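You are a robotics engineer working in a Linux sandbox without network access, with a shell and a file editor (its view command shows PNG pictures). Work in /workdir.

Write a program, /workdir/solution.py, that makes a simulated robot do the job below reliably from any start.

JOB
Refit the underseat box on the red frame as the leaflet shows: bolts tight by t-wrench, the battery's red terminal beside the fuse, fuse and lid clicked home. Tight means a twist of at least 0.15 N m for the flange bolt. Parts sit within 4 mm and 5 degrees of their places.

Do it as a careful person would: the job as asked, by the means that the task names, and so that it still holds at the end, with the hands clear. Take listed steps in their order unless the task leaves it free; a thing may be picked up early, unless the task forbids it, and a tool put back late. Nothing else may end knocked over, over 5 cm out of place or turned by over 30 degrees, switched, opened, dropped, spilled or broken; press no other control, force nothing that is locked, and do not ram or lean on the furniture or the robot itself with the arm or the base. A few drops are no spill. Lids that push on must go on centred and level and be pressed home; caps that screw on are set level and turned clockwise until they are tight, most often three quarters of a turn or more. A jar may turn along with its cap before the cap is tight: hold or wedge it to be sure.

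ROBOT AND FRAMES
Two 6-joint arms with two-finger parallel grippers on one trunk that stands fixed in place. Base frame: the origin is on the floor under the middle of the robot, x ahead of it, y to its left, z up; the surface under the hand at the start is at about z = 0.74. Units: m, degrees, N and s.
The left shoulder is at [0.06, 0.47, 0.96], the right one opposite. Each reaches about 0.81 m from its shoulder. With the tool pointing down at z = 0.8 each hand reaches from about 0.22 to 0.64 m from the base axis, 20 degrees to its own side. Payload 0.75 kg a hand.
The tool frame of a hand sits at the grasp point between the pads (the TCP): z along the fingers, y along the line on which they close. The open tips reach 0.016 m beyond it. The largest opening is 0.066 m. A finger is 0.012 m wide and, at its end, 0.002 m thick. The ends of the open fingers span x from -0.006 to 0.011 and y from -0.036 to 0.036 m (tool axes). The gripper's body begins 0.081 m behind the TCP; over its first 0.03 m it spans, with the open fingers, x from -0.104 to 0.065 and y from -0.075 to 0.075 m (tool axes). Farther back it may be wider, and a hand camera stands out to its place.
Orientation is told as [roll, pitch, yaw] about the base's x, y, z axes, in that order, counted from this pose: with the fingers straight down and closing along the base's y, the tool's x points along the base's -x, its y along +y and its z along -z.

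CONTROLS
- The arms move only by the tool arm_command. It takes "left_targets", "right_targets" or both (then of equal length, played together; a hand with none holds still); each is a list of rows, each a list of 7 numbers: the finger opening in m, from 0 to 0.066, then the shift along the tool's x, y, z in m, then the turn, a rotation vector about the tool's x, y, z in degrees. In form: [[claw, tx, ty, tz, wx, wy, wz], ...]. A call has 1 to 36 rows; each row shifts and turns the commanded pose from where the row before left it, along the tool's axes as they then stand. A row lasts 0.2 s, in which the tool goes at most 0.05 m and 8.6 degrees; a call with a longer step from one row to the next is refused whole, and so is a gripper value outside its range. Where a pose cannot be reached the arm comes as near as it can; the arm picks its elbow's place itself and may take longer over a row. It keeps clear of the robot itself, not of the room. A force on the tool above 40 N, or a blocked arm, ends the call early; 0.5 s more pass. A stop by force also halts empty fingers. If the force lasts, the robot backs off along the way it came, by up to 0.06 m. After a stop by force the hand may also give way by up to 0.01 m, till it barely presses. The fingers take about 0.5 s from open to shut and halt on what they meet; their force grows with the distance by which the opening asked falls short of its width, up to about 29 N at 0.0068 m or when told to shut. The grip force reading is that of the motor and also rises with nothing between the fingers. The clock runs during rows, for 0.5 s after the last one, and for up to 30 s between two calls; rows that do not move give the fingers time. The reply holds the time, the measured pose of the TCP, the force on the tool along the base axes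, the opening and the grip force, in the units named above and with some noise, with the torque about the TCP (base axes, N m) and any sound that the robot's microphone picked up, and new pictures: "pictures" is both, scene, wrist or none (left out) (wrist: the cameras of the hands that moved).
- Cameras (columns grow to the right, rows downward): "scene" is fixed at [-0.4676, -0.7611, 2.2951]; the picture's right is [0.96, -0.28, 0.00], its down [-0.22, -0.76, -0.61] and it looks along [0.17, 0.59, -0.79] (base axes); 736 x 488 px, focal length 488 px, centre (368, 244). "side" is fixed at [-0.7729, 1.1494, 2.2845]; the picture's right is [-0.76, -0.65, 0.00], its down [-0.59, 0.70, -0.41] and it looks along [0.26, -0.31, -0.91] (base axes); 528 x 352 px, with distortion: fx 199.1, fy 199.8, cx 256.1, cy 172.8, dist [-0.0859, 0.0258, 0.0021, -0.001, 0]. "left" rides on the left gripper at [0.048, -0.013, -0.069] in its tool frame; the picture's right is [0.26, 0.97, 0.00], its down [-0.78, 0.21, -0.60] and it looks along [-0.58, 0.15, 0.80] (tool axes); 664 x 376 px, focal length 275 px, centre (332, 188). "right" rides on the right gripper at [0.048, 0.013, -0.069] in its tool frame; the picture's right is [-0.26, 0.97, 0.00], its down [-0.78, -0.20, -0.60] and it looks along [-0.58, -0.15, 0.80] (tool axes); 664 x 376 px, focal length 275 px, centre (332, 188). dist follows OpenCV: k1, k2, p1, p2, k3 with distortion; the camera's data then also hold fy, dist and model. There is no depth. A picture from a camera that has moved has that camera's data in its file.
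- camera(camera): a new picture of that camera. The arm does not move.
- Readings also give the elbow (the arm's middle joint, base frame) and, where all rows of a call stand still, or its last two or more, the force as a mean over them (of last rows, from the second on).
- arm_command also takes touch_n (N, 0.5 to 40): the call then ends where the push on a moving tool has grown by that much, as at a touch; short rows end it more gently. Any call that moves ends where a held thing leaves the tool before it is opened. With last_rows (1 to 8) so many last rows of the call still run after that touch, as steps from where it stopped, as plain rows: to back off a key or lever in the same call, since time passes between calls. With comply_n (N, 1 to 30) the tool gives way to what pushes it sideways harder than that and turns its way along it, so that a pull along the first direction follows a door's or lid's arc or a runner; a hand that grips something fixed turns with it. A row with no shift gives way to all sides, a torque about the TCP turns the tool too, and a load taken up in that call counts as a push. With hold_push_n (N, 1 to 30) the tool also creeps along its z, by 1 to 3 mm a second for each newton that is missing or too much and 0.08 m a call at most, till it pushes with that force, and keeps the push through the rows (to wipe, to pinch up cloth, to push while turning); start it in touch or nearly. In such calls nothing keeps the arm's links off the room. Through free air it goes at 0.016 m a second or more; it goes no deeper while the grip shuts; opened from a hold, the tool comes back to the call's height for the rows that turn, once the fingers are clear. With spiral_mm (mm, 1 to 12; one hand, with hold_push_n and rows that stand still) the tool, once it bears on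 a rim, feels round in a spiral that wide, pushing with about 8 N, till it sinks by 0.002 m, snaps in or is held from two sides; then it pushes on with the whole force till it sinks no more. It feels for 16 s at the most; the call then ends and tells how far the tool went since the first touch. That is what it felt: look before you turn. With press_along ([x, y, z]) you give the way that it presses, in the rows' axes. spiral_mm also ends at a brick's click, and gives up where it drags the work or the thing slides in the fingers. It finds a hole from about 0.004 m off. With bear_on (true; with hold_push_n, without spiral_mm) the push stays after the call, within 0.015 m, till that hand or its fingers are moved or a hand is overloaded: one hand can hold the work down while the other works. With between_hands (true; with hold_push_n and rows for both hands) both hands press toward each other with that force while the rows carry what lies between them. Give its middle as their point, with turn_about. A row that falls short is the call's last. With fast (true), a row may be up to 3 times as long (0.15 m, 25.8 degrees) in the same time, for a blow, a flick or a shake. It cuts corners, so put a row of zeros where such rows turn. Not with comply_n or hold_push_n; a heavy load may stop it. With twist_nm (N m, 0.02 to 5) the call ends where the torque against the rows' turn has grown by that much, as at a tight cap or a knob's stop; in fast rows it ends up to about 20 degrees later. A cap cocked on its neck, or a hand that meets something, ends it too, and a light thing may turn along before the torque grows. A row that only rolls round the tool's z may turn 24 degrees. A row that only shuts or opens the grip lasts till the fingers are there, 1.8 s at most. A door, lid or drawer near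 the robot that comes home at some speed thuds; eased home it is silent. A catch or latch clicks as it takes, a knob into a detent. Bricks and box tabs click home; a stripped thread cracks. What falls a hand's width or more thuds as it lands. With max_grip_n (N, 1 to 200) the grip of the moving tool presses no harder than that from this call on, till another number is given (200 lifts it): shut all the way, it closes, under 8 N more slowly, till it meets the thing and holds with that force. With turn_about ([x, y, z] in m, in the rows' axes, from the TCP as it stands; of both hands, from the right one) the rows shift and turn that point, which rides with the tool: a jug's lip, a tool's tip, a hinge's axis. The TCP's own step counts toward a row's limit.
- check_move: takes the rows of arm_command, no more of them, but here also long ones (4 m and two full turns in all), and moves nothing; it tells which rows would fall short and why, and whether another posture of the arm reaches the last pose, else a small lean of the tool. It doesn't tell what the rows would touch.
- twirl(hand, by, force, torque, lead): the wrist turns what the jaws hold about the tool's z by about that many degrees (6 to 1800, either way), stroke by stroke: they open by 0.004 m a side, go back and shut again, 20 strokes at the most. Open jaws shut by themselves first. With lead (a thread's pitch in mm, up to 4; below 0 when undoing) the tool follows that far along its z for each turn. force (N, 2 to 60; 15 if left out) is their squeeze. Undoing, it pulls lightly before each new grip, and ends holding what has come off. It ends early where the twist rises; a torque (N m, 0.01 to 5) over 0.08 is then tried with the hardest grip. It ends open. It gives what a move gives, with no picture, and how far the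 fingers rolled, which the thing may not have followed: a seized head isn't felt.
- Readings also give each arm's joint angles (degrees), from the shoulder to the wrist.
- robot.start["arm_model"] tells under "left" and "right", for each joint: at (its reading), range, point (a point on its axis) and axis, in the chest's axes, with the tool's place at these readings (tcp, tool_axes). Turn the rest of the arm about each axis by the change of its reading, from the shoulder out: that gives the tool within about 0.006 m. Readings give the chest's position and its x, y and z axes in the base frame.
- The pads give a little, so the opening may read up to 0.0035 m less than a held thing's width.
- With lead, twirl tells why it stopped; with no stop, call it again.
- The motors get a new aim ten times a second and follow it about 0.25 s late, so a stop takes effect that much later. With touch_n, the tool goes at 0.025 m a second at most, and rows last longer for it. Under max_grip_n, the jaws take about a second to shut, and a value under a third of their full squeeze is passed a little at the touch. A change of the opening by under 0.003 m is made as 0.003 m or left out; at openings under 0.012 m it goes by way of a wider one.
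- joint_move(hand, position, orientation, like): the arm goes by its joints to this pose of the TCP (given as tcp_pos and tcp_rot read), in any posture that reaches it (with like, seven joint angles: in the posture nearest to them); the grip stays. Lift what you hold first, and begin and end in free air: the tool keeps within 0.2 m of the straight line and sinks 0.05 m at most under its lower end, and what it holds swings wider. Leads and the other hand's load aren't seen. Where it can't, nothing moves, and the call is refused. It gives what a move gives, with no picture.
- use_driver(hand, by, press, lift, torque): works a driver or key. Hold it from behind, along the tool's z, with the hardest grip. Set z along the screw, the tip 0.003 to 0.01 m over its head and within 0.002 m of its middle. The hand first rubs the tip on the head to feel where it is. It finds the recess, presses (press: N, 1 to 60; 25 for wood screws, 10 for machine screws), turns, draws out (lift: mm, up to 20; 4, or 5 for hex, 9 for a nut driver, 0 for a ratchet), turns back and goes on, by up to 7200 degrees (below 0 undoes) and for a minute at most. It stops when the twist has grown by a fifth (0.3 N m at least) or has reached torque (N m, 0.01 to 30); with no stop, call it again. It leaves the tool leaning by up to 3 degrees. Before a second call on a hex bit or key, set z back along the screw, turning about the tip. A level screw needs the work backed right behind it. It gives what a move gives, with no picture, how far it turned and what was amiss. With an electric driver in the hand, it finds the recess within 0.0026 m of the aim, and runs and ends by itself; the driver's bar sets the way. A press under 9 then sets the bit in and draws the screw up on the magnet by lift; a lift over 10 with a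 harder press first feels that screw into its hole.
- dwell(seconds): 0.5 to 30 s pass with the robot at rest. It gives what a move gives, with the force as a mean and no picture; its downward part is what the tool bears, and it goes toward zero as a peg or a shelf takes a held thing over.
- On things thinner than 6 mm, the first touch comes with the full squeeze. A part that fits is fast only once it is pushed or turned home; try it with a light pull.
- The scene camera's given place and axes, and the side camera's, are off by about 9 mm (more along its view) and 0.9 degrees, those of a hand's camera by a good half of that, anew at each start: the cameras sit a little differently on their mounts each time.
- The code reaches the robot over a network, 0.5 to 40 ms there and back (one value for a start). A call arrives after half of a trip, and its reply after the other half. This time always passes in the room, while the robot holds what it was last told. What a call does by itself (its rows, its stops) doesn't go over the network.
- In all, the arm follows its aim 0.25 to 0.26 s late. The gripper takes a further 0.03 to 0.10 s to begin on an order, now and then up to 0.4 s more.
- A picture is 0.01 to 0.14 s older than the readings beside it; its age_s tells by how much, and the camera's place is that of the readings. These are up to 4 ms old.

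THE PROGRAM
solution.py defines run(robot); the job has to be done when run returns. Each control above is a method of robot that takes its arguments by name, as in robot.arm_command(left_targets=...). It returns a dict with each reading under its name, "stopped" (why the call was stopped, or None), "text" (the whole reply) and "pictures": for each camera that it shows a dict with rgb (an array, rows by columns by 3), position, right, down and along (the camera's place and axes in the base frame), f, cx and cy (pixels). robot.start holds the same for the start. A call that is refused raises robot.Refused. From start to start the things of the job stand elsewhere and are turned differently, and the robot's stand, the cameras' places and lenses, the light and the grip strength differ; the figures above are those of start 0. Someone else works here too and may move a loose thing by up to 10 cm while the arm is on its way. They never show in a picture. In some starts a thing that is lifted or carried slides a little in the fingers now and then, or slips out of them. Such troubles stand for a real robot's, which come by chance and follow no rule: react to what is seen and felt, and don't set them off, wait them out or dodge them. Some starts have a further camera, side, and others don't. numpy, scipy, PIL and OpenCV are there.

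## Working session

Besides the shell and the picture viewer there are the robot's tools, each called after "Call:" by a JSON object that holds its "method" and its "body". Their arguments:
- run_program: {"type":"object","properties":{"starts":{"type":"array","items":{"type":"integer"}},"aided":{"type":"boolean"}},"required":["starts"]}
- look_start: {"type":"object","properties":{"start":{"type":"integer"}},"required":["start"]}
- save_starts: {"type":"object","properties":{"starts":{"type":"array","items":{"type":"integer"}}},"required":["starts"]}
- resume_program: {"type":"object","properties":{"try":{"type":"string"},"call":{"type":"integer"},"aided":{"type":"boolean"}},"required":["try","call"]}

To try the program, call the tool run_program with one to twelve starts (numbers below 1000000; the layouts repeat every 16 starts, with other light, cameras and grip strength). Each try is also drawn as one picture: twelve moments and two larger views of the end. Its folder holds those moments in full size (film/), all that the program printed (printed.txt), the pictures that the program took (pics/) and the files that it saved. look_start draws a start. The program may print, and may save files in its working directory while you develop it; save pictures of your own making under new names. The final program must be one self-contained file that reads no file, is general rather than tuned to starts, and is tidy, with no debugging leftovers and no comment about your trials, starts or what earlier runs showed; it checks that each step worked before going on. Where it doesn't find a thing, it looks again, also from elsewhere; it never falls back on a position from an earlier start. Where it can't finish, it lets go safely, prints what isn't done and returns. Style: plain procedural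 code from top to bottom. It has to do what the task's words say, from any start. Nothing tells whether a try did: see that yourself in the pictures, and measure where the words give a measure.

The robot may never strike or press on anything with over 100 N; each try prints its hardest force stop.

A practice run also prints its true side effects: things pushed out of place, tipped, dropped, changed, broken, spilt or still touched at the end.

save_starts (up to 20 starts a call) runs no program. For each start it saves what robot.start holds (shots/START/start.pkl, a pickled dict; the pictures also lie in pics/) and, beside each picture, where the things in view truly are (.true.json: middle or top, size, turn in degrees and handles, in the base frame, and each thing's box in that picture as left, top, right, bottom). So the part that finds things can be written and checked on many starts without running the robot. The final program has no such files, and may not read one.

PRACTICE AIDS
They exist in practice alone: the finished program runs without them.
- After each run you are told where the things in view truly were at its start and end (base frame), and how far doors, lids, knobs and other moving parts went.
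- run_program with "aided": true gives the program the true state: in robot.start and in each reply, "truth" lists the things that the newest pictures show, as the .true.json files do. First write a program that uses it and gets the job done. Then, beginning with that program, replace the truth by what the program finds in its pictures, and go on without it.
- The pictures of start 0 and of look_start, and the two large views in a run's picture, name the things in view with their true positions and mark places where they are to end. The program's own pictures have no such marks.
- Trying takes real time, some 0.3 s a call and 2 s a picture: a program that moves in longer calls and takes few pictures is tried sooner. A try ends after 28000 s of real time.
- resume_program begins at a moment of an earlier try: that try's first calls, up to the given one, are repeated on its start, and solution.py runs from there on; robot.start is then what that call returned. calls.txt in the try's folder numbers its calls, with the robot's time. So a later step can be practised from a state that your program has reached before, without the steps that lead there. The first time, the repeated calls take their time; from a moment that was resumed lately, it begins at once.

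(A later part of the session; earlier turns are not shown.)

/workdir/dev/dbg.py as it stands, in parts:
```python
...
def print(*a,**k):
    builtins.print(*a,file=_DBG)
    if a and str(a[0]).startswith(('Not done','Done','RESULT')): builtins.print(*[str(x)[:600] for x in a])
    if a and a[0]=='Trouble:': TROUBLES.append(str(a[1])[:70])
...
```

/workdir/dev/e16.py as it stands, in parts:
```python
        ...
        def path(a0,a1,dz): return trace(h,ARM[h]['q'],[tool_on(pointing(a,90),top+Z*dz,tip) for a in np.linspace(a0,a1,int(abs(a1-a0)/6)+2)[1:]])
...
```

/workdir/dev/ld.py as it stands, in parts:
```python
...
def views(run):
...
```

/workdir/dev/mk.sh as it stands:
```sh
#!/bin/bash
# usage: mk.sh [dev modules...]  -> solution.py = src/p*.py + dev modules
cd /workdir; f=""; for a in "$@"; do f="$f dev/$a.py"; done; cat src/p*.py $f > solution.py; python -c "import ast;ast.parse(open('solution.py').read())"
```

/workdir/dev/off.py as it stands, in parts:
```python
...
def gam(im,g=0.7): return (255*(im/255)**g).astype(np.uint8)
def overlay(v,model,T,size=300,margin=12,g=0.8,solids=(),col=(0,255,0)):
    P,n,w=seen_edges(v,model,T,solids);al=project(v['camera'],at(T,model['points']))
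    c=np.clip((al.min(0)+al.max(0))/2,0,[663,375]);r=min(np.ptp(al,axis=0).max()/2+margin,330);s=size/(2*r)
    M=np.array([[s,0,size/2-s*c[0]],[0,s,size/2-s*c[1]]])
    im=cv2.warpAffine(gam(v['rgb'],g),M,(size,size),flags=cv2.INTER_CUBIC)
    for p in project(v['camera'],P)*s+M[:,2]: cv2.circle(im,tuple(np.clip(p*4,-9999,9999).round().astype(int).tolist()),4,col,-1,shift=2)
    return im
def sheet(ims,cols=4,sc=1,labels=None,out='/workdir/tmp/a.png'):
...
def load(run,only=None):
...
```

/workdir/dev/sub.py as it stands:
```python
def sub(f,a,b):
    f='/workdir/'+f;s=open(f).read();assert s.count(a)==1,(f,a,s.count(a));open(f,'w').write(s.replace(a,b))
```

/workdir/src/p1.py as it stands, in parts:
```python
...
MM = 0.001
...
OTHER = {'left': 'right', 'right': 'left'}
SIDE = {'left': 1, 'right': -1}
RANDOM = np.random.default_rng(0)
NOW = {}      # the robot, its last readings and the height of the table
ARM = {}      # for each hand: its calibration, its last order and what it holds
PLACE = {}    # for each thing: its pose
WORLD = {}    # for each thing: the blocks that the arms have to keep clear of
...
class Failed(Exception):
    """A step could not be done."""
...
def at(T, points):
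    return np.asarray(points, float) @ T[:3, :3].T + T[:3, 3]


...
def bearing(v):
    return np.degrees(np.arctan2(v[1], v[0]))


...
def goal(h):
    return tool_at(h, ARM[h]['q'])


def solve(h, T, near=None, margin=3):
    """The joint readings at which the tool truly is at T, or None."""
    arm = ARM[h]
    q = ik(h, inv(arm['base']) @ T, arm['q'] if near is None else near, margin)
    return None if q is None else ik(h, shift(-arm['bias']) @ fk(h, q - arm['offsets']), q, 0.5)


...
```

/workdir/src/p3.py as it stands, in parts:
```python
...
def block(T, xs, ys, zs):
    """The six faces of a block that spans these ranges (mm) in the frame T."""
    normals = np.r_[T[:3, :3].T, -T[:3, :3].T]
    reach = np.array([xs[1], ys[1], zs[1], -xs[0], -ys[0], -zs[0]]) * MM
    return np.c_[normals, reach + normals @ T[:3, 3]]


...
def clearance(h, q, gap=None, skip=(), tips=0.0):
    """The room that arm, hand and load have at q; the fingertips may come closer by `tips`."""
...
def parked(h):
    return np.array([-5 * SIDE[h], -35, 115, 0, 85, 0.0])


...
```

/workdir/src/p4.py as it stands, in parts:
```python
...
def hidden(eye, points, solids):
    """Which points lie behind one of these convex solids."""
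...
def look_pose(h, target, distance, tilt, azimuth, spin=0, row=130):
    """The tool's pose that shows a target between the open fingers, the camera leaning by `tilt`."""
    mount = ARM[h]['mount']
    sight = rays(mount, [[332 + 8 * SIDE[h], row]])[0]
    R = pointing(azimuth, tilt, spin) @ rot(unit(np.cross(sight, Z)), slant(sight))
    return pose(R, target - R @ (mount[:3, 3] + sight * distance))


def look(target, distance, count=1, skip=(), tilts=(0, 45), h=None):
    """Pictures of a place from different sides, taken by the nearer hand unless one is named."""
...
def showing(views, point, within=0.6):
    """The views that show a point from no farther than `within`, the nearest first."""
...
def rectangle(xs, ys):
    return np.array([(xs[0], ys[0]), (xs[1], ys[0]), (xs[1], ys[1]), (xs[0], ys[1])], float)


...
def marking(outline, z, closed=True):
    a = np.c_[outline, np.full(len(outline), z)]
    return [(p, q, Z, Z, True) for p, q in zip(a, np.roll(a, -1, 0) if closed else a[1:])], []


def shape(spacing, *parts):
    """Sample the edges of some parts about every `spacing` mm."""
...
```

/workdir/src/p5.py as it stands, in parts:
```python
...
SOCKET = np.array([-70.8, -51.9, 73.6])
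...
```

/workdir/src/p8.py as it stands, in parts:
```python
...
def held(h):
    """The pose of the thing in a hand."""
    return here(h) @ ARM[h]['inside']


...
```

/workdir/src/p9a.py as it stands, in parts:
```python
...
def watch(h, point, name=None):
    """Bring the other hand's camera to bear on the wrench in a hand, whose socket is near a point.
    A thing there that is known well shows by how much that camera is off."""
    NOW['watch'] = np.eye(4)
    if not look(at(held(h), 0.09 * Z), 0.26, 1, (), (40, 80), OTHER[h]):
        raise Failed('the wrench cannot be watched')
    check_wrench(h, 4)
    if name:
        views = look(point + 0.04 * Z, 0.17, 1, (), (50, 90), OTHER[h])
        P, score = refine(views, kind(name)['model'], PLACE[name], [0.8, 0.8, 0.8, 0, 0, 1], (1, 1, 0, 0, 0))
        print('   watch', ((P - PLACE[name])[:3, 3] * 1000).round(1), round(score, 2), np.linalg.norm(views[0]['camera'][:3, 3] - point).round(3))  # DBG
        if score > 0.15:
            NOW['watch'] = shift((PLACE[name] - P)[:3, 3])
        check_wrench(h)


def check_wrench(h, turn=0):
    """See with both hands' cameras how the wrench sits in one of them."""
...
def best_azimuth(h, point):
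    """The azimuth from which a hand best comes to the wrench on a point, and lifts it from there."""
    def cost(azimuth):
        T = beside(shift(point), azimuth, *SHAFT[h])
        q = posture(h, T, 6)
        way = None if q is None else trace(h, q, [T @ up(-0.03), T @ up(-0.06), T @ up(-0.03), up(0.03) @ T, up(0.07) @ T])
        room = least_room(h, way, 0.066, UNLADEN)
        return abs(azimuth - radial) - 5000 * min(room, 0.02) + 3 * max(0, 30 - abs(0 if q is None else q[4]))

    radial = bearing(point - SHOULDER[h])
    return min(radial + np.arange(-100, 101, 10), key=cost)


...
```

```bash
cd /workdir; cat runs/049*/debug.txt | cut -c1-220; cat dev/off.py; cat > tmp/a.py <<'EOF'
import sys;sys.path.insert(0,'/workdir/dev')
from off import *
import pickle
D=pickle.load(open('/workdir/runs/049_start0/log.pkl','rb'))
ARM.update(D['arm']);WORLD.update(D['world']);PLACE.update(D['place']);NOW.update(D['now'])
h='right';target=at(held('left'),0.09*Z);print(target,ARM['left']['q'],bearing(goal('left')[:3,2]))
solids = [b for name, blocks in WORLD.items() for b in blocks]
solids.append(block(goal(OTHER[h]), (-104, 70), (-80, 80), (-300, -55)))
n=0
for far,*how in RANDOM.uniform((0,40,-180,-180),(1,80,180,180),(3000,4)):
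    T=look_pose(h,target,0.26+0.4*far,*how);q=solve(h,T,parked(h),8)
    if q is not None and abs(q[3]) < 110 and abs(q[5]) < 140:
        eye=at(T, ARM[h]['mount'][:3, 3])
        n+=1
        if n<25: print(round(0.26+0.4*far,2),np.round(how),q.round(),round(clearance(h,q,0.066),3),hidden(eye,target[None],solids))
print(n)
EOF
OMP_NUM_THREADS=1 python tmp/a.py
```

```text
resumed /workdir/runs/048_start0/ck_11.pkl
== step 11 the wrench back in its stand call 1182 t 2363.2 cpu 1 pics 0 07:13:22
   wrench [360.   -0.3 906.2] tilt 2.3 az -115.4 yaw 87.5 0.33 | TRUE off [ 0.6 -1.2  1.1] yaw -93 tilt 2
   wrench [360.4   0.6 906.3] tilt 2.3 az -117.5 yaw 87.2 0.41 | TRUE off [ 0.9 -0.3  0.2] yaw -93 tilt 2
   settle True 1 [-0.6  0.3  1.1] [0.1 0.1 0.1]
 ['traced', 'return_wrench', 'watch']
Trouble: the wrench cannot be watched
== step -1 end call 1197 t 2397.4 cpu 2 pics 4 07:13:38
Not done: the wrench back in its stand
RESULT t 2398.5 cpu 2 calls 17 pics 4 troubles ['the wrench cannot be watched']
"offline access to the program's functions"
import pickle,sys,glob,time,json
for _f in sorted(glob.glob('/workdir/src/p*.py')): exec(compile(open(_f).read(),_f,'exec'))
exec(open('/workdir/dev/c0.py').read().split('def cal0')[0])
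np.set_printoptions(precision=4,suppress=True,linewidth=200)
class Dummy:
    def __init__(s,n): s.start=pickle.load(open(f'/workdir/shots/{n}/start.pkl','rb'))
    Refused=RuntimeError
    def joint_move(s,**k): return s.start
def cal0():
    for h in HANDS: ARM[h]['base'],ARM[h]['offsets'],ARM[h]['mount']=[np.array(a) for a in CAL0[h]]
begin(Dummy(0));cal0()
def rundir(run): return glob.glob('/workdir/runs/%03d_*'%int(run))[0] if str(run).isdigit() else '/workdir/runs/'+run
def oldviews(run,calls=None):
    L=pickle.load(open(rundir(run)+'/log.pkl','rb'));V=[]
    for i,(n,kw,e,cmd) in enumerate(L):
        if 't' in e: NOW['read']=e
        for h,p in e.get('pictures',{}).items():
            if h in HANDS and (calls is None or i in calls): V.append(place_view(dict(hand=h,rgb=p['rgb'],q=joints(h),gap=opening(h),call=i)))
    return V
def gam(im,g=0.7): return (255*(im/255)**g).astype(np.uint8)
def overlay(v,model,T,size=300,margin=12,g=0.8,solids=(),col=(0,255,0)):
    P,n,w=seen_edges(v,model,T,solids);al=project(v['camera'],at(T,model['points']))
    c=np.clip((al.min(0)+al.max(0))/2,0,[663,375]);r=min(np.ptp(al,axis=0).max()/2+margin,330);s=size/(2*r)
    M=np.array([[s,0,size/2-s*c[0]],[0,s,size/2-s*c[1]]])
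    im=cv2.warpAffine(gam(v['rgb'],g),M,(size,size),flags=cv2.INTER_CUBIC)
    for p in project(v['camera'],P)*s+M[:,2]: cv2.circle(im,tuple(np.clip(p*4,-9999,9999).round().astype(int).tolist()),4,col,-1,shift=2)
    return im
def sheet(ims,cols=4,sc=1,labels=None,out='/workdir/tmp/a.png'):
    ims=[cv2.resize(np.ascontiguousarray(i),None,fx=sc,fy=sc,interpolation=cv2.INTER_AREA if sc<1 else cv2.INTER_CUBIC) for i in ims]
    h=max(i.shape[0] for i in ims);w=max(i.shape[1] for i in ims)
    M=np.zeros((h*((len(ims)+cols-1)//cols),w*cols,3),np.uint8)
    for j,i in enumerate(ims):
        if i.ndim==2: i=np.dstack([i]*3)
        i=i.copy()
        if labels is not None: cv2.putText(i,str(labels[j]),(3,14),0,0.5,(255,255,0),1)
        M[(j//cols)*h:(j//cols)*h+i.shape[0],(j%cols)*w:(j%cols)*w+i.shape[1]]=i
    cv2.imwrite(out,M[:,:,::-1])
def desc(T): return '%s tilt %.1f az %.1f yaw %.1f'%((T[:3,3]*1000).round(1),slant(T[:3,2]),bearing(T[:3,2]),bearing(T[:3,0]))
def load(run,only=None):
    D=pickle.load(open(rundir(run)+'/log.pkl','rb'));ARM.update(D['arm']);[ARM[h].setdefault('bias',np.zeros(3)) for h in HANDS];WORLD.clear();WORLD.update(D['world']);NOW.update(D['now'])
    PLACE.clear();PLACE.update(D.get('place',{}));TENSORS.clear();NOW['extra']=D.get('extra')
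    F=sorted((f for f in glob.glob(rundir(run)+'/pics/*t.png')),key=lambda f:int(f.split('/')[-1].split('_')[0]))[-len(D['pics']):]
    for i,v in enumerate(D['pics']):
        v['number']=(run,i)
        if 'rgb' not in v and (only is None or only(v)): v['rgb']=cv2.imread(F[i])[:,:,::-1].copy();assert v['hand'] in F[i]
        if 'rgb' in v: v['free']=free_pixels(v['hand'],v['gap'])
    return D['pics'],D['log']
def views0():
    "the 153 calibrated views of start 0 before anything was moved"
    V,R,*_=pickle.load(open('/workdir/tmp/kba_full.pkl','rb'));W=[]
    for v,T in zip(V,R[0]): W.append(dict(hand=v['h'],rgb=v['rgb'],camera=T,gap=v['gap'],free=free_pixels(v['h'],v['gap']),call=len(W)))
    return W
def seeing(V,p,far=0.3,border=40):
    out=[]
    for v in V:
        u=project(v['camera'],p);d=np.linalg.norm(v['camera'][:3,3]-p)
        if d<far and border<u[0]<664-border and border<u[1]<376-border and v['free'][int(u[1]),int(u[0])] and (p-v['camera'][:3,3])@v['camera'][:3,2]>0: out.append((d,len(out),v))
    return [v for _,_,v in sorted(out)]
def fitdims(groups,build,p,spread,steps=(1,0.5,0.25),solids=()):
    "groups: list of [views,T]"
    p=dict(p)
    def sc(p):
        m=build(**p);return np.mean([edge_scores(V,m,T,np.zeros((1,6)),0,solids)[0][0] for V,T in groups])
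    for st in steps:
        for g in groups: g[1]=refine(g[0],build(**p),g[1],spread,(1,0,0,0),solids)[0]
        best=sc(p)
        for k in p:
            for d in(st,-st):
                while True:
                    n=dict(p);n[k]+=d;s=sc(n)
                    if s<=best: break
                    p,best=n,s
        print(p,round(best,4),[desc(g[1]) for g in groups])
    return p
def ortho(v,O,ex,ey,w,h,res):
    W,H=int(w/res),int(h/res);T=v['camera']
    A=np.c_[np.array(ex)*res,np.array(ey)*res,np.array(O)-np.array(ex)*res*(W-1)/2-np.array(ey)*res*(H-1)/2-T[:3,3]]
    return cv2.warpPerspective(v['rgb'],LENS@T[:3,:3].T@A,(W,H),flags=cv2.INTER_CUBIC|cv2.WARP_INVERSE_MAP)
def grid(im,res,step=0.01,c=(0,0),sg=(1,1)):
    im=im.copy();H,W=im.shape[:2]
    us=[[(int(round((k*step-c[ax])*sg[ax]/res+(N-1)/2)),k) for k in range(-200,200)] for ax,N in((0,W),(1,H))]
    for ax,N in((0,W),(1,H)):
        us[ax]=[(u,k) for u,k in us[ax] if 0<=u<N]
        for u,k in us[ax]:
            if k%2==0: cv2.putText(im,str(int(round(k*step*1000))),(u-10,12) if ax==0 else (2,u+4),0,0.35,(0,255,255),1)
    for u,_ in us[0]:
        for w,_ in us[1]: im[w,u]=(0,255,0)
    return im
[0.3968 0.5399 0.9075] [-25.1561  21.3016 139.0733 -85.8222 -88.2055  20.3882] 61.859448246726416
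0.59 [77. 38. 83.] [105.  44.  62.  81. -42.  12.] 0.098 [ True]
0.49 [61. 62. 94.] [73. 36. 55. 39. 20. 60.] 0.102 [ True]
0.62 [  78.  109. -136.] [ 33.  56.  46.  96.  55. 117.] 0.054 [ True]
0.48 [ 71.  76. -57.] [ 75.  39.  50. -23.  42. -41.] 0.101 [ True]
0.52 [ 77.  67. -48.] [ 85.  30.  74. -51.  35.   8.] 0.107 [ True]
0.61 [ 78.  54. -47.] [103.  33.  67. -59.  61.  29.] 0.105 [ True]
0.54 [ 77.  95. -40.] [ 50.  41.  52.  37.  45. -97.] 0.1 [ True]
0.42 [77. 67. 62.] [ 67.  49.  54.  78.  26. -18.] 0.074 [ True]
0.64 [ 72.  88. -73.] [  56.    8.   95.   20.   19. -109.] 0.116 [ True]
0.54 [ 78.  57. -96.] [ 99.  46.  59. -82.  64.  -3.] 0.086 [ True]
0.44 [80. 60. 39.] [76. 44. 62. 45. 10. -4.] 0.085 [ True]
0.62 [  59.   76. -115.] [ 78.  16.  67. -42.  42. -84.] 0.114 [ True]
0.61 [ 54.  82. 137.] [54. 28. 51. 58. 45. 80.] 0.107 [ True]
0.62 [  64.   71. -110.] [ 86.  14.  79. -62.  44. -52.] 0.114 [ True]
0.52 [ 73.  99. -70.] [  52.   44.   45.   31.   39. -120.] 0.097 [ True]
0.46 [ 75.  75. -12.] [ 69.  44.  45.   9.  42. -26.] 0.098 [ True]
0.56 [  71.  100. -147.] [ 45.  40.  67. 105.  38.  95.] 0.086 [ True]
0.5 [66. 77. 58.] [58. 47. 34. 47. 58. 12.] 0.095 [ True]
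0.61 [  67.   60. -131.] [100.  25.  78. -86.  60. -41.] 0.11 [ True]
0.45 [71. 61. 51.] [73. 43. 51. 29. 26. 26.] 0.082 [ True]
0.55 [78. 80. 35.] [ 53.  30.  78.  68.  46. -47.] 0.107 [ True]
0.6 [74. 50. 95.] [ 96.  23.  97.  42. -33.  61.] 0.111 [ True]
0.57 [ 74.  58. -86.] [ 99.  39.  58. -68.  66.  -9.] 0.101 [ True]
0.49 [79. 65. 34.] [ 72.  32.  78.  66.  14. -33.] 0.105 [ True]
88
```

```bash
cd /workdir; cat > tmp/ed.py <<'EOF'
exec(open('/workdir/dev/sub.py').read())
sub('src/p9a.py','''    if not look(at(held(h), 0.09 * Z), 0.26, 1, (), (40, 80), OTHER[h]):
        raise Failed('the wrench cannot be watched')
    check_wrench(h, 4)
''','''    if look(at(held(h), 0.09 * Z), 0.26, 1, (), (40, 80), OTHER[h]):
        check_wrench(h, 4)
''')
sub('src/p9a.py','''        print('   watch', ((P - PLACE[name])[:3, 3] * 1000).round(1), round(score, 2), np.linalg.norm(views[0]['camera'][:3, 3] - point).round(3))  # DBG
''','''        print('   watch', ((P - PLACE[name])[:3, 3] * 1000).round(1), round(score, 2), [np.linalg.norm(v['camera'][:3, 3] - point).round(3) for v in views])  # DBG
''')
sub('src/p9a.py','''        return abs(azimuth - radial) - 5000 * min(room, 0.02) + 3 * max(0, 30 - abs(0 if q is None else q[4]))
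''','''        turned = abs(azimuth - radial) + 0.3 * SIDE[h] * azimuth
        return turned - 5000 * min(room, 0.02) + 3 * max(0, 30 - abs(0 if q is None else q[4]))
''')
sub('src/p9a.py','''    """The azimuth from which a hand best comes to the wrench on a point, and lifts it from there."""''','''    """The azimuth from which a hand best comes to the wrench on a point and lifts it, in sight of the other."""''')
EOF
python tmp/ed.py; dev/mk.sh dbg stop
```

```text
(no output)
```

Call:
{"method": "resume_program", "body": {"try": "048_start0", "call": 1181, "aided": true}}

```text
start 0: the program ran to its end; ended at 2678 s after 167 calls; force stops 1, the hardest at 44 N; side effects: none; picture: runs/050_start0/film.png
truly, at the start (base frame, m): underseat box middle [0.55, -0.319, 0.795], turned -29.0 degrees; slim battery middle [0.544, 0.352, 0.787], turned -114.0 degrees; flange bolt middle [0.442, 0.474, 0.747], turned -140.0 degrees; flange bolt middle [0.388, 0.484, 0.755], turned -108.0 degrees; flange bolt middle [0.429, 0.415, 0.747], turned 37.0 degrees; fuse block middle [0.307, 0.223, 0.748], turned -166.0 degrees; battery lid middle [0.597, 0.506, 0.749], turned 169.0 degrees; short t-wrench middle [0.395, 0.54, 0.83], turned 0.0 degrees; leaflet middle [0.794, 0.387, 0.873], turned -88.0 degrees
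truly, at the end (base frame, m): underseat box middle [0.495, 0.051, 0.809], turned -90.0 degrees; slim battery middle [0.495, 0.163, 0.805], turned -89.0 degrees; flange bolt middle [0.445, 0.232, 0.863], turned -132.0 degrees; flange bolt middle [0.41, -0.132, 0.863], turned 95.0 degrees; fuse block middle [0.303, 0.098, 0.748], turned 39.0 degrees; battery lid middle [0.597, 0.506, 0.749], turned 169.0 degrees; lid middle [0.243, -0.661, 1.121], turned 177.0 degrees; spray can middle [0.243, -0.661, 1.037], turned 177.0 degrees; coolant bottle middle [0.382, -0.657, 1.059], turned 176.0 degrees; short t-wrench middle [0.396, 0.539, 0.83], turned -75.0 degrees; motor oil bottle middle [0.094, -0.655, 1.059], turned -180.0 degrees; motor oil bottle middle [-0.044, -0.655, 1.059], turned 177.0 degrees
Not done: the fuse
RESULT t 2678.0 cpu 24 calls 167 pics 42 troubles ['the left arm was stopped in row 4 (left hand): the force on the tool p']
```

```bash
cd /workdir; cat runs/050*/debug.txt | cut -c1-220
```

```text
resumed /workdir/runs/048_start0/ck_11.pkl
== step 11 the wrench back in its stand call 1182 t 2363.2 cpu 0 pics 0 07:14:58
   wrench [360.5  -0.4 906.1] tilt 2.2 az -129.9 yaw 88.0 0.32 | TRUE off [ 0.5 -0.9  2. ] yaw -92 tilt 3
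   wrench [360.6  -0.1 906.3] tilt 2.2 az -120.2 yaw 87.5 0.41 | TRUE off [ 0.  -0.8  1.2] yaw -92 tilt 3
   settle True 3 [-0.6  0.2  0.3] [ 0.2 -0.  -0.1]
   wrench [395.  540.4 818.9] tilt 0.9 az 159.1 yaw 105.0 0.35 | TRUE off [ 1.8 -0.1  0.9] yaw -75 tilt 1
   watch [1.3 0.4 1.1] 0.29 [np.float64(0.407)]
   wrench [393.9 540.8 817.8] tilt 0.8 az 151.9 yaw 105.1 0.39 | TRUE off [-0.1  0.4 -0.2] yaw -75 tilt 1
   settle True 5 [ 0.2 -0.3  0.2] [ 0.1 -0.   0.1]
   enter 0 0 [-0.5  0.1 42.1] tilt 0.0 az 53.2 yaw 0.0 | TRUE off [ 0.6 -0.   0. ] yaw -75 tilt 0
   in stand [-0.8  0.2  0.9] tilt 0.1 az -69.7 yaw 0.1 | TRUE off [-0.2 -0.2 -0.1] yaw -75 tilt 0
   wrench [394.9 540.3 748.7] tilt 0.5 az 112.5 yaw 138.0 0.63 | TRUE off [-1.4  2.   0.7] yaw -75 tilt 0
== step 12 the battery call 1220 t 2425.5 cpu 2 pics 13 07:15:27
   box [495.5  50.5 752.9] tilt 0.1 az -13.0 yaw -90.0 0.48 | none
   see battery [544.4 351.4 740. ] tilt 0.2 az -176.5 yaw -113.7 0.47 | TRUE off [ 0.3 -0.6 -3.6] yaw -114 tilt 0
   see lid [597.3 505.8 740.7] tilt 0.1 az -89.7 yaw 169.5 0.42 | TRUE off [ 0.4 -0.2  0.7] yaw 169 tilt 0
   pre battery left [541.7 352.5 822. ] tilt 179.8 az 3.5 yaw -23.7 [-0.3  0.5  0.2] 0.37 | TRUE off [ 0.1 -0.2 -3.5] yaw -114 tilt 0
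   settle True 3 [-0.2 -0.2  0.1] [0.1 0.2 0.3]
   settle True 1 [-0.7  0.  -0.8] [0.1 0.  0.2]
   hold battery [ 1.3 -0.5  0.2] tilt 1.2 az 147.0 yaw -0.9 0.39 0.0388 tilt 1 | TRUE off [ 1.1 -1.  -3.3] yaw -114 tilt 0
   hold battery [-0.  -0.4  0.6] tilt 0.2 az 135.1 yaw -0.7 0.43 0.0388 tilt 1 | TRUE off [ 0.4 -0.2 -2.3] yaw -90 tilt 1
   settle True 1 [-0.4 -0.1 -0.4] [0.2 0.1 0.1]
   enter 0 0 [ 1.4 -0.5 23.9] tilt 0.1 az 60.6 yaw -0.3 | TRUE off [ 0.3 -0.1 -2.4] yaw -90 tilt 1
   lowered 0.002 [1.2 0.  2.4] tilt 0.2 az -120.4 yaw -0.3 | TRUE off [ 0.5 -0.7 -3. ] yaw -89 tilt 1
   fitted [-3.1 -0.1  1.3] tilt 2.1 az -0.8 yaw 0.7 0.47 | TRUE off [ 0.5  0.9 -3.1] yaw -89 tilt 0
== step 13 the fuse call 1266 t 2522.8 cpu 7 pics 27 07:16:07
   box [494.6  50.8 753.5] tilt 0.1 az -61.0 yaw -90.0 0.48 | none
   see fuse [291.2 219.1 747.1] tilt 85.6 az 13.7 yaw 7.8 0.72 | TRUE off [0.7 0.1 0.4] yaw -166 tilt 87
   pre fuse left [311.  224.  760.7] tilt 150.6 az 12.9 yaw -166.1 [-0.5 -0.5 -0.1] 0.44 | TRUE off [ 0.2 -0.7  0.3] yaw -166 tilt 87
   settle True 3 [-0.1  0.1 -0.1] [-0.   0.3  0. ]
   settle True 0 [-0.4  0.3 -0.4] [ 0.1  0.1 -0.1]
   put down fuse [280.5 187.5 747. ] tilt 87.0 az 80.0 yaw 80.0
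   see fuse [280.2 188.5 745.8] tilt 87.1 az 79.9 yaw 103.4 0.68 | TRUE off [ 0.2  0.2 -1.4] yaw -100 tilt 87
   pre fuse left [286.9 225.1 753.8] tilt 135.9 az -101.4 yaw -98.9 [-0.2 -0.9 -0. ] 0.45 | TRUE off [-0.  -0.7 -1.4] yaw -100 tilt 87
   settle True 1 [-0.2  0.4  0.4] [0.2 0.1 0.2]
   settle True 0 [ 0.  -0.2  0.5] [-0.  -0.2 -0.2]
   put down fuse [283.7 189.4 740. ] tilt 0.0 az 0.0 yaw -120.0
   see fuse [283.3 191.7 739.9] tilt 1.2 az 61.4 yaw 58.5 0.63 | TRUE off [ 0.4 -0.  -0.1] yaw 59 tilt 0
   pre fuse left [285.1 194.7 779.8] tilt 178.8 az -118.6 yaw -121.5 [ 0.2 -0.  -0. ] 0.3 | TRUE off [ 0.6 -0.1 -0.2] yaw 59 tilt 0
   settle False 4 [-1.1  0.2 -0. ] [-0.1  0.  -0.3]
   settle True 0 [-0.4  0.6 -0.8] [0.  0.  0.1]
   hold fuse [ 1.4  0.7 -0.7] tilt 4.1 az -161.8 yaw 1.3 0.34 0.021 tilt 3 | TRUE off [ 0.1  0.7 -0.6] yaw 58 tilt 1
   hold fuse [-0.6 -0.1  0.7] tilt 1.2 az -1.2 yaw -0.8 0.35 0.021 tilt 1 | TRUE off [0.7 0.4 0.5] yaw 89 tilt 3
   settle True 6 [ 0.2 -0.3  0.6] [-0.1 -0.2  0.1]
   enter 0 0 [-0.2 -0.9 11.2] tilt 0.1 az 30.4 yaw 0.2 | TRUE off [ 0.7  0.4 -0.5] yaw 89 tilt 2
   press 0.0 [443.9 121.3 824.3] tilt 0.3 az 158.2 yaw 89.9 [-7.9, 7.1, 11.8]
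   press 0.004 [444.1 120.8 824.1] tilt 0.7 az 128.0 yaw 89.9 [-4.3, 3.5, 16.8]
   press 0.008 [444.1 119.8 823.8] tilt 0.8 az 138.8 yaw 89.8 [-7.8, 7.0, 20.1]
   press 0.012 [444.1 115.6 822.6] tilt 1.6 az 128.5 yaw 89.9 [-12.4, 10.9, 20.1]
   press 0.016 [444.2 114.6 820. ] tilt 1.9 az 129.2 yaw 89.6 [-14.8, 12.6, 19.7]
   press 0.02 [444.3 114.5 819.5] tilt 1.8 az 131.4 yaw 89.9 [-18.4, 16.0, 22.1]
   [1338 arm_command] stopped in row 4 (left hand): the force on the tool passed its limit at 44 N (the readings are from after the stop); the commanded pose is now the measured one
 ['traced', 'fit_fuse', 'press_home', 'line', 'follow', 'send']
Trouble: the left arm was stopped in row 4 (left hand): the force on the tool passed its limit at 44 N (the readings are from after the stop); the commanded pose is now the measured one
   put down fuse [283.2  85.4 740. ] tilt 0.0 az 0.0 yaw 40.0
== step -1 end call 1346 t 2676.2 cpu 24 pics 42 07:17:20
Not done: the fuse
RESULT t 2678.0 cpu 24 calls 167 pics 42 troubles ['the left arm was stopped in row 4 (left hand): the force on the tool p']
```

```bash
cd /workdir; cat > tmp/a.py <<'EOF'
import sys;sys.path.insert(0,'/workdir/dev')
from off import *
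V,L=load(50)
sheet([gam(v['rgb'],0.6) for v in V[-3:]],2,1)
for i in range(len(L)-24,len(L)):
    n,kw,r=L[i];print(i,n,r['left_tcp_pos'],r['left_tcp_rot'],r['left_wrist_force'],r['left_ft_torque'],r['left_finger_gap'],r.get('heard'),r['left_joint angles'])
for t in V[-1]['truth']: print(t)
EOF
OMP_NUM_THREADS=1 python tmp/a.py; ls runs/050_start0/film | head -20; grep -l -i fuse dev/e*.py
```

```text
143 arm_command [0.4423, 0.1279, 0.8667] [-1.4, 1.1, 88.2] [3.1, -2.8, -1.6] [0.01, 0.11, 0.0] 0.021 None [41.9, 36.0, 0.0, 73.8, 0.0, 68.4, 130.0]
144 arm_command [0.4422, 0.1269, 0.867] [-1.4, 1.3, 88.2] [-3.7, 2.2, -1.8] [-0.06, -0.21, 0.0] 0.021 None [41.9, 36.0, 0.0, 73.7, 0.1, 68.3, 130.0]
145 arm_command [0.443, 0.1268, 0.8691] [-1.5, 1.2, 88.2] [2.4, -1.5, -0.9] [0.06, 0.15, 0.03] 0.021 None [41.9, 36.0, 0.0, 73.3, 0.1, 68.8, 130.0]
146 arm_command [0.4432, 0.1267, 0.8691] [-1.5, 1.3, 88.1] [-4.1, 4.2, -1.8] [-0.24, -0.26, 0.02] 0.021 None [41.9, 36.0, 0.0, 73.3, 0.1, 68.7, 129.9]
147 arm_command [0.4432, 0.127, 0.8684] [-1.6, 1.2, 88.1] [3.8, -4.2, 0.4] [0.01, 0.15, 0.05] 0.021 None [41.9, 36.0, 0.0, 73.5, 0.0, 68.5, 129.9]
148 arm_command [0.444, 0.1271, 0.8625] [-1.5, 1.2, 88.2] [-0.5, 0.1, 4.0] [-0.1, -0.21, -0.01] 0.021 None [41.8, 36.5, 0.0, 73.7, 0.0, 67.9, 129.9]
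00_2361s.png
01_2361s.png
02_2486s.png
03_2486s.png
04_2486s.png
05_2486s.png
06_2623s.png
07_2623s.png
08_2623s.png
09_2623s.png
10_2678s.png
11_2678s.png
dev/e21.py
dev/e22.py
dev/e23.py
dev/e26.pyTraceback (most recent call last):
  File "/workdir/tmp/a.py", line 6, in <module>
    n,kw,r=L[i];print(i,n,r['left_tcp_pos'],r['left_tcp_rot'],r['left_wrist_force'],r['left_ft_torque'],r['left_finger_gap'],r.get('heard'),r['left_joint angles'])
                          ~^^^^^^^^^^^^^^^^
KeyError: 'left_tcp_pos'
```

View /workdir/tmp/a.png

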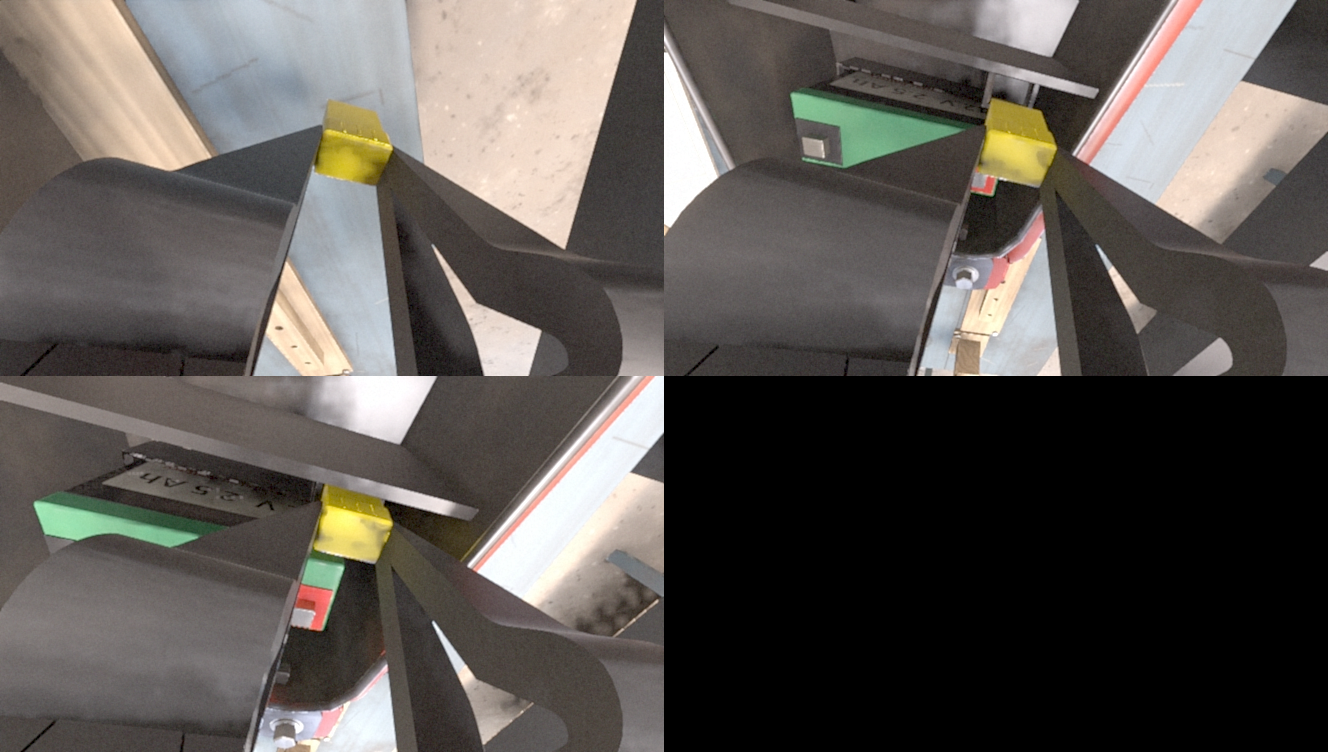

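```bash
cd /workdir; cat dev/e23.py dev/e26.py | cut -c1-220; for r in runs/03[1-5]*; do echo $r; grep -i "snap\|fuse" $r/printed.txt | cut -c1-200| tail -5; done; cat > tmp/a.py <<'EOF'
import sys;sys.path.insert(0,'/workdir/dev')
from off import *
V,L=load(50)
for i in range(len(L)-21,len(L)):
    n,kw,r=L[i]
    if 'left_tcp_pos' in r: print(i,n,r['left_tcp_pos'],r['left_tcp_rot'],r['left_wrist_force'],r['left_ft_torque'],r['left_finger_gap'],r.get('heard'),r['left_joint angles'])
for t in V[-1]['truth']: print(t)
EOF
OMP_NUM_THREADS=1 python tmp/a.py
```

```text
def locate(name):
    P=PLACE[name];K=kind(name)
    V=look('left',at(P,np.array(K['centre'])*MM),0.2,2,skip=(name,));P,s=refine(V,K['model'],P,[2,2,0.5,1,1,4]);print(name,desc(P),s)
    put(name,P);tell(name)
def run(robot):
    begin(robot);BX=pose(rz(-90.2),[0.4956,0.0463,0.7538]);world1(BX)
    try:
        h='left';ARM[h]['gap']=0;put('battery',BX@shift([-0.1119,0,0.0044]));del WORLD['fuse']
        for i,(x,y,z) in enumerate([(0.4438,0.4712,0.747),(0.389,0.481,0.755),(0.364,0.321,0.755)]): put('bolt %d'%i,shift([x,y,z]))
        let_go(h,0.03,0.06);snap(h);tell('fuse')
        V=look(h,at(BX,[-0.107,0,0.1]),0.2,2,skip=('box','battery'));B,s=refine(V,BOX,BX,[1,1,1,0.3,0.3,0.3]);print('box',desc(B),s);tell('fuse','box')
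        put('lid',pose(rz(169.4),[0.5983,0.5021,0.74]))
        ends=[lifts(B@shift([-.107,0,.0995]),0.04)]
        h,how,way=fetch('lid',ends);P=up(-0.003)@way[0];I=ARM[h]['inside'];print(h,desc(I))
        def st(tag,n='lid'):
            show(tag,h);print('    thing',desc(inv(P)@here(h)@I));snap(h);snap('right');tell(n)
        travel(h,solve(h,way[-1]@inv(I),solve(h,P@inv(I),parked(h))));check_hold(h,how);I=ARM[h]['inside']
        look('right',P[:3,3]+0.01*Z,0.22,1,tilts=(30,45),skip=('box','battery'))
        T=P@inv(I);line(h,up(0.014)@T,step=0.008);learn(h);settle(h,up(0.013)@T,I[:3,3],0.0005,0.06);st('hover')
        for d in(-8,-4,0,4,8,12,16,20,24):
            line(h,up(-d*MM)@T,step=0.003);st('d %d'%d)
    finally: dump()
def run(robot):
    import os;print({k:v for k,v in os.environ.items() if 'THREAD' in k})
    begin(robot)
    try:
        t=time.time();WORLD['room'] = UNSEEN
        park('right');views = survey('left') + survey('right');print('cpu',time.process_time())
        marks = calibrate(views)
        for name in ('frame', 'box', 'battery', 'lid', 'rack', 'wrench'): find_large(name, views, *BENCH)
        WORLD['stand'] = stand_blocks(pose(PLACE['rack'][:3, :3], np.r_[PLACE['wrench'][:2, 3], NOW['table']]))
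        map_room(marks);print('cpu',time.process_time())
        tr=[]
        for v in PICS:
            for u in v['truth']:
                if u['name'] in('flange bolt','fuse block') and all(np.linalg.norm(np.subtract(u['centre'],c))>0.005 for c in tr): tr.append(np.array(u['centre']))
        S=specks(views,*BENCH)[:40];EXTRA.append(S)
        false=[p for p in S if min(np.linalg.norm(p-c) for c in tr)>0.02 and p[1]>0 and distances(p[None]+0.02*Z,('table','rack'))[0]>0.02][:4]
        for p in tr+false:
            for d in(0.18,0.12):
                V=look(p+RANDOM.normal(0,0.003,3)*[1,1,0],d,2,tilts=(0,35));EXTRA.append((p,d,[v['number']-1 for v in V]))
        print('cpu',time.process_time(),time.time()-t,NOW['read']['t'],len(PICS))
    finally: dump()
runs/031_start0
runs/032_start0
   truth fuse block [0.293, 0.164, 0.748] 130.0 87 {}
   truth fuse block [0.293, 0.164, 0.748] 130.0 87 {}
   truth fuse block [0.293, 0.164, 0.748] 130.0 87 {}
   truth fuse block [0.293, 0.164, 0.748] 130.0 87 {}
   truth fuse block [0.293, 0.164, 0.748] 130.0 87 {}
runs/033_start0
{'name': 'fuse block', 'centre': [0.307, 0.223, 0.748], 'size': [0.016, 0.022, 0.034], 'yaw': -166.0, 'tilt': 87, 'foot_top_z': [0.739, 0.757]}
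   truth fuse block [0.293, 0.164, 0.748] 130.0 87 {}
   pre fuse [ 5.6 -6.4 -0.1] tilt 0.0 az -133.7 yaw 1.2 [ 0.805 -0.528 -0.004] 0.016850989023932127
    h,how,way=fetch('fuse',ends);P=up(-0.003)@way[0];I=ARM[h]['inside']
<run_path>.Failed: the fuse is not where it was
runs/034_start0
   truth fuse block [0.444, 0.12, 0.834] 88.0 3 {}
   truth fuse block [0.444, 0.12, 0.834] 88.0 3 {}
   [80 arm_command] heard: snap
   truth fuse block [0.444, 0.12, 0.833] 88.0 3 {}
   truth fuse block [0.444, 0.12, 0.833] 88.0 3 {}
runs/035_start0
   truth fuse block [0.444, 0.121, 0.833] 88.0 0 {}
   truth fuse block [0.444, 0.121, 0.833] 88.0 0 {}
   [49 arm_command] heard: snap
146 arm_command [0.4432, 0.1267, 0.8691] [-1.5, 1.3, 88.1] [-4.1, 4.2, -1.8] [-0.24, -0.26, 0.02] 0.021 None [41.9, 36.0, 0.0, 73.3, 0.1, 68.7, 129.9]
147 arm_command [0.4432, 0.127, 0.8684] [-1.6, 1.2, 88.1] [3.8, -4.2, 0.4] [0.01, 0.15, 0.05] 0.021 None [41.9, 36.0, 0.0, 73.5, 0.0, 68.5, 129.9]
148 arm_command [0.444, 0.1271, 0.8625] [-1.5, 1.2, 88.2] [-0.5, 0.1, 4.0] [-0.1, -0.21, -0.01] 0.021 None [41.8, 36.5, 0.0, 73.7, 0.0, 67.9, 129.9]
150 arm_command [0.444, 0.1271, 0.8623] [-1.8, 1.3, 87.9] [-7.9, 7.1, 11.8] [0.08, 0.04, -0.01] 0.021 None [41.8, 36.3, 0.0, 74.0, -0.1, 67.4, 129.8]
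151 arm_command [0.4441, 0.1269, 0.8621] [-1.9, 1.7, 87.9] [-4.3, 3.5, 16.8] [0.22, 0.49, -0.03] 0.021 None [41.8, 36.2, 0.0, 74.3, 0.1, 66.9, 129.6]
152 arm_command [0.444, 0.1259, 0.8618] [-2.1, 1.7, 87.8] [-7.8, 7.0, 20.1] [0.42, 0.42, 0.01] 0.021 None [41.8, 36.2, 0.0, 74.4, 0.1, 66.7, 129.6]
153 arm_command [0.4437, 0.1221, 0.8604] [-2.5, 2.4, 87.9] [-12.4, 10.9, 20.1] [-0.35, 0.01, 0.06] 0.021 None [42.1, 36.3, 0.0, 74.6, 0.2, 65.6, 129.9]
154 arm_command [0.4436, 0.1213, 0.8578] [-2.7, 2.6, 87.6] [-14.8, 12.6, 19.7] [-0.36, -0.19, 0.05] 0.021 None [42.2, 36.3, 0.0, 75.0, 0.3, 64.9, 129.7]
155 arm_command [0.4437, 0.1211, 0.8573] [-2.7, 2.5, 87.9] [-18.4, 16.0, 22.1] [-0.36, -0.21, 0.04] 0.021 None [42.2, 36.5, 0.0, 74.9, 0.3, 64.9, 130.0]
156 arm_command [0.4433, 0.1212, 0.8575] [-2.6, 2.4, 87.8] [-7.2, 6.5, -0.4] [-0.2, -0.26, -0.01] 0.021 None [42.2, 36.4, 0.0, 74.9, 0.2, 65.1, 130.0]
157 joint_move [0.4433, 0.1216, 0.8576] [-2.6, 2.3, 87.8] [-4.2, 3.2, -0.9] [-0.07, -0.01, 0.02] 0.021 None [42.2, 36.4, 0.0, 74.8, 0.1, 65.2, 130.0]
158 arm_command [0.2881, 0.0899, 0.8136] [-0.7, 1.6, 37.7] [-3.9, 4.9, -1.1] [-0.22, -0.11, 0.05] 0.021 None [58.3, 29.4, 0.0, 97.1, 2.0, 52.6, 94.8]
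159 arm_command [0.2888, 0.0885, 0.7783] [-0.8, 1.5, 37.7] [2.7, -3.8, -0.1] [0.26, 0.08, -0.04] 0.021 None [58.4, 33.8, 0.0, 97.6, 1.9, 47.7, 94.8]
160 arm_command [0.289, 0.0881, 0.7783] [-1.0, 1.5, 37.7] [-2.6, 2.1, 0.5] [0.06, -0.02, -0.05] 0.0339 None [58.4, 33.8, 0.0, 97.6, 2.0, 47.5, 94.8]
161 arm_command [0.2885, 0.0897, 0.8108] [-0.5, 1.3, 37.7] [-2.7, 4.9, -3.3] [-0.2, -0.18, -0.04] 0.0339 None [58.4, 29.9, 0.0, 96.9, 1.6, 52.6, 95.1]
162 arm_command [0.2879, 0.0904, 0.8111] [-0.3, 1.3, 37.7] [-0.2, -0.9, 1.2] [0.3, 0.1, -0.06] 0.0458 None [58.4, 29.9, 0.0, 96.9, 1.7, 52.8, 95.1]
163 arm_command [0.283, 0.4501, 1.0989] [0.1, -15.0, -5.2] [0.4, -0.4, 1.5] [0.14, 0.26, -0.01] 0.0458 None [5.2, -35.0, 0.0, 115.0, -0.1, 85.1, -0.1]
164 arm_command [0.283, 0.45, 1.0989] [0.1, -15.0, -5.2] [1.3, -0.3, 1.7] [0.11, 0.22, 0.02] 0.0458 None [5.1, -35.0, 0.0, 115.0, -0.1, 85.1, -0.1]
165 arm_command [0.283, 0.4497, 1.0989] [0.0, -15.0, -5.2] [2.3, -0.8, 2.1] [0.09, 0.24, 0.02] 0.0577 None [5.1, -35.0, 0.0, 115.0, 0.0, 85.1, -0.1]
166 arm_command [0.283, 0.4497, 1.0989] [0.0, -15.0, -5.2] [1.7, -1.3, 1.8] [0.11, 0.21, 0.01] 0.0577 None [5.1, -35.0, 0.0, 115.0, 0.0, 85.0, -0.1]
{'name': 'underseat box', 'centre': [0.495, 0.051, 0.809], 'size': [0.393, 0.23, 0.11], 'yaw': -90.0, 'tilt': 0, 'foot_top_z': [0.754, 0.864]}
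{'name': 'slim battery', 'centre': [0.495, 0.163, 0.805], 'size': [0.039, 0.113, 0.094], 'yaw': -89.0, 'tilt': 0, 'foot_top_z': [0.758, 0.852]}
{'name': 'flange bolt', 'centre': [0.445, 0.232, 0.863], 'size': [0.014, 0.014, 0.019], 'yaw': -132.0, 'tilt': 0, 'foot_top_z': [0.854, 0.872]}
{'name': 'fuse block', 'centre': [0.443, 0.121, 0.842], 'size': [0.016, 0.022, 0.034], 'yaw': 89.0, 'tilt': 2, 'foot_top_z': [0.824, 0.859]}
{'name': 'battery lid', 'centre': [0.597, 0.506, 0.749], 'size': [0.106, 0.174, 0.019], 'yaw': 169.0, 'tilt': 0, 'foot_top_z': [0.74, 0.759]}
{'name': 'lid', 'centre': [0.243, -0.661, 1.121], 'size': [0.066, 0.066, 0.051], 'yaw': 177.0, 'tilt': 0, 'foot_top_z': [1.095, 1.147]}
{'name': 'coolant bottle', 'centre': [0.382, -0.657, 1.059], 'size': [0.117, 0.058, 0.223], 'yaw': 176.0, 'tilt': 0, 'foot_top_z': [0.948, 1.171]}
{'name': 'motor oil bottle', 'centre': [0.094, -0.655, 1.059], 'size': [0.117, 0.058, 0.223], 'yaw': -180.0, 'tilt': 0, 'foot_top_z': [0.948, 1.171]}
{'name': 'motor oil bottle', 'centre': [-0.044, -0.655, 1.059], 'size': [0.117, 0.058, 0.223], 'yaw': 177.0, 'tilt': 0, 'foot_top_z': [0.948, 1.171]}
{'name': 'short t-wrench', 'centre': [0.396, 0.539, 0.83], 'size': [0.18, 0.017, 0.165], 'yaw': -75.0, 'tilt': 0, 'foot_top_z': [0.748, 0.913]}
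{'name': 'leaflet', 'centre': [0.794, 0.387, 0.873], 'size': [0.42, 0.193, 0.265], 'yaw': -88.0, 'tilt': 0, 'foot_top_z': [0.74, 1.005]}
```

```bash
cd /workdir; tail -60 runs/034_start0/printed.txt | cut -c1-200; cat dev/e22.py | cut -c1-200 | tail -12; cat > tmp/a.py <<'EOF'
import sys;sys.path.insert(0,'/workdir/dev')
from off import *
V,L=load(50)
B=PLACE['box']
ims=[]
for v in V:
    if showing([v],at(B,SOCKET*MM),0.3) and v['gap']>0.06:
        ims.append(overlay(v,shape(3,marking(rectangle((-11.2, 11.2), (-14.3, 14.3)) + SOCKET[:2], SOCKET[2]),marking(rectangle((-8.6, 8.6), (-11.6, 11.6)) + SOCKET[:2], SOCKET[2])),B,320,14,0.45))
sheet(ims,4)
EOF
OMP_NUM_THREADS=1 python tmp/a.py
```

```text
{'name': 'fuse block', 'centre': [0.293, 0.164, 0.748], 'size': [0.016, 0.022, 0.034], 'yaw': 130.0, 'tilt': 87, 'foot_top_z': [0.739, 0.757]}
[('[303.4 149.  746.7] tilt 88.5 az 129.7 yaw 134.1', np.float64(0.3189430510576899)), ('[281.7 175.2 746.9] tilt 88.6 az -50.2 yaw -27.4', np.float64(0.39769608957280966))]
   truth fuse block [0.293, 0.164, 0.748] 130.0 87 {}
   pre fuse [ 0.3  0.1 -0.1] tilt 0.0 az 154.6 yaw 0.0 [-0.163  0.312 -0.033] 0.38175628655160604
   settle True 2 [ 0.3 -0.   0.1] [ 0.2  0.1 -0. ]
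   settle True 0 [-0.   0.3  0. ] [ 0.2  0.  -0.1]
fuse [282.6 154.9 746.5] tilt 87.2 az 81.5 yaw 80.8 0.42618702410537107
   truth fuse block [0.285, 0.174, 0.748] -99.0 87 {}
   pre fuse [-2.   2.7  0.1] tilt 0.0 az 34.7 yaw -0.6 [-0.245  0.077 -0.071] 0.44820041834488034
   settle True 3 [-0.  -0.1  0. ] [0.1 0.2 0.3]
   settle True 0 [-0.3  0.1 -0.9] [0.3 0.3 0.2]
fuse [287.  -11.1 740. ] tilt 1.1 az -138.4 yaw 0.6 0.3465045933399319
   truth fuse block [0.288, -0.009, 0.757] -180.0 0 {}
   pre fuse [0.5 6.5 0.2] tilt 0.0 az -48.5 yaw -1.2 [ 0.541 -0.107  0.009] 0.43106326507780673
   settle True 3 [0.3 0.1 0.6] [-0.1 -0.1  0.1]
   settle True 0 [-0.1  0.5  0.1] [0.2 0.1 0.1]
   hold fuse [ 1.3 -0.1 -0.6] tilt 0.9 az -124.7 yaw -0.2 0.4167912079818634
   hold fuse [-0.2  0.1 -0.2] tilt 1.0 az -134.5 yaw 2.8 0.3728422046136374
   settle True 4 [-0.4 -0.3  0. ] [ 0.1 -0.   0.1]
   enter 0 0 [ 0.7  0.8 11. ] tilt 0.2 az -120.7 yaw -0.0
   settle True 3 [-0.  -0.2 -0.7] [ 0.   0.3 -0.2]
   enter 1 0 [-0.5 -0.2 10.3] tilt 0.3 az -110.0 yaw -0.3
[68] entered t 790.1 pad [444.3 117.5 852.8] miss [-0.4 -1.   2.3] dq [-0.2 -0.3  0.   0.1  0.   0.2] F [0.6, -1.6, 0.2] M [0.23, 0.1, 0.01] gap 0.021 29.0
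    thing [-0.5 -0.2 10.3] tilt 0.3 az -110.0 yaw -0.3
   truth fuse block [0.444, 0.121, 0.842] 87.0 3 {}
[71] d 0 t 791.7 pad [444.7 117.1 846.6] miss [ 0.4 -0.4  4.1] dq [-0.  -0.3 -0.3  0.   0.5 -0.7] F [-0.7, 0.4, 1.2] M [-0.16, 0.05, 0.15] gap 0.021 28.5
    thing [-0.1  0.   4.1] tilt 0.1 az -119.8 yaw 0.7
   truth fuse block [0.444, 0.12, 0.835] 88.0 3 {}
[74] d 4 t 793.1 pad [444.7 117.  845.5] miss [ 0.4 -0.5  7. ] dq [-0.  -0.6 -0.3 -0.   0.6 -0.7] F [-7.6, 6.5, 2.5] M [0.05, 0.22, 0.21] gap 0.021 29.0
    thing [-0.   0.1  3. ] tilt 0.3 az -128.3 yaw 0.7
   truth fuse block [0.444, 0.12, 0.834] 88.0 3 {}
[77] d 8 t 794.4 pad [444.8 116.9 845.3] miss [ 0.5 -0.6 10.8] dq [-0.  -0.8 -0.7 -0.   1.2 -0.7] F [-6.4, 6.5, 8.6] M [0.19, 0.36, 0.24] gap 0.021 28.9
    thing [0.1 0.2 2.8] tilt 0.3 az -128.3 yaw 0.7
   truth fuse block [0.444, 0.12, 0.834] 88.0 3 {}
   [80 arm_command] heard: snap
[80] d 12 t 795.8 pad [444.6 116.3 844.1] miss [ 0.4 -1.2 13.6] dq [-0.1 -1.1 -0.6  0.   1.3 -0.8] F [-13.3, 12.2, 9.9] M [-0.13, -0.16, 0.15] gap 0.021 28.7
    thing [0.8 0.1 1.6] tilt 0.5 az -124.3 yaw 0.7
   truth fuse block [0.444, 0.12, 0.833] 88.0 3 {}
[83] d 16 t 797.2 pad [444.7 116.2 844. ] miss [ 0.4 -1.3 17.5] dq [-0.  -1.8 -0.3 -0.1  1.1 -0.7] F [-3.2, 3.4, 17.4] M [0.36, 0.39, 0.15] gap 0.021 28.7
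    thing [1.  0.3 1.5] tilt 0.9 az -139.0 yaw 0.7
   truth fuse block [0.444, 0.12, 0.833] 88.0 3 {}
        h='left';ARM[h]['gap']=0.044;put('battery',BX@shift([-0.1119,0,0.0044]));del WORLD['fuse'];PLACE['fuse']=None
        for i,(x,y,z) in enumerate([(0.4438,0.4712,0.747),(0.389,0.481,0.755),(0.364,0.321,0.755)]): put('bolt %d'%i,shift([x,y,z]))
        ends=[lifts(BX@pose(rz(a),SOCKET*MM-0.014*Z),0.06) for a in(0,180)]
        h,how,way=fetch('fuse',ends);P=up(-0.003)@way[0];I=ARM[h]['inside']
        def st(tag,n='fuse'):
            show(tag,h);print('    thing',desc(inv(P)@here(h)@I));snap(h);snap('right');tell(n)
        travel(h,solve(h,way[-1]@inv(I),solve(h,P@inv(I),parked(h))));check_hold(h,how);I=ARM[h]['inside']
        look('right',P[:3,3]+0.03*Z,0.17,1,tilts=(30,45),skip=('box',))
        T=enter(h,P,0.014,0.006,0.0016,0.015);st('entered')
        for d in(0,4,8,12,16):
            line(h,up(-d*MM)@T,step=0.003);st('d %d'%d)
    finally: dump()
```

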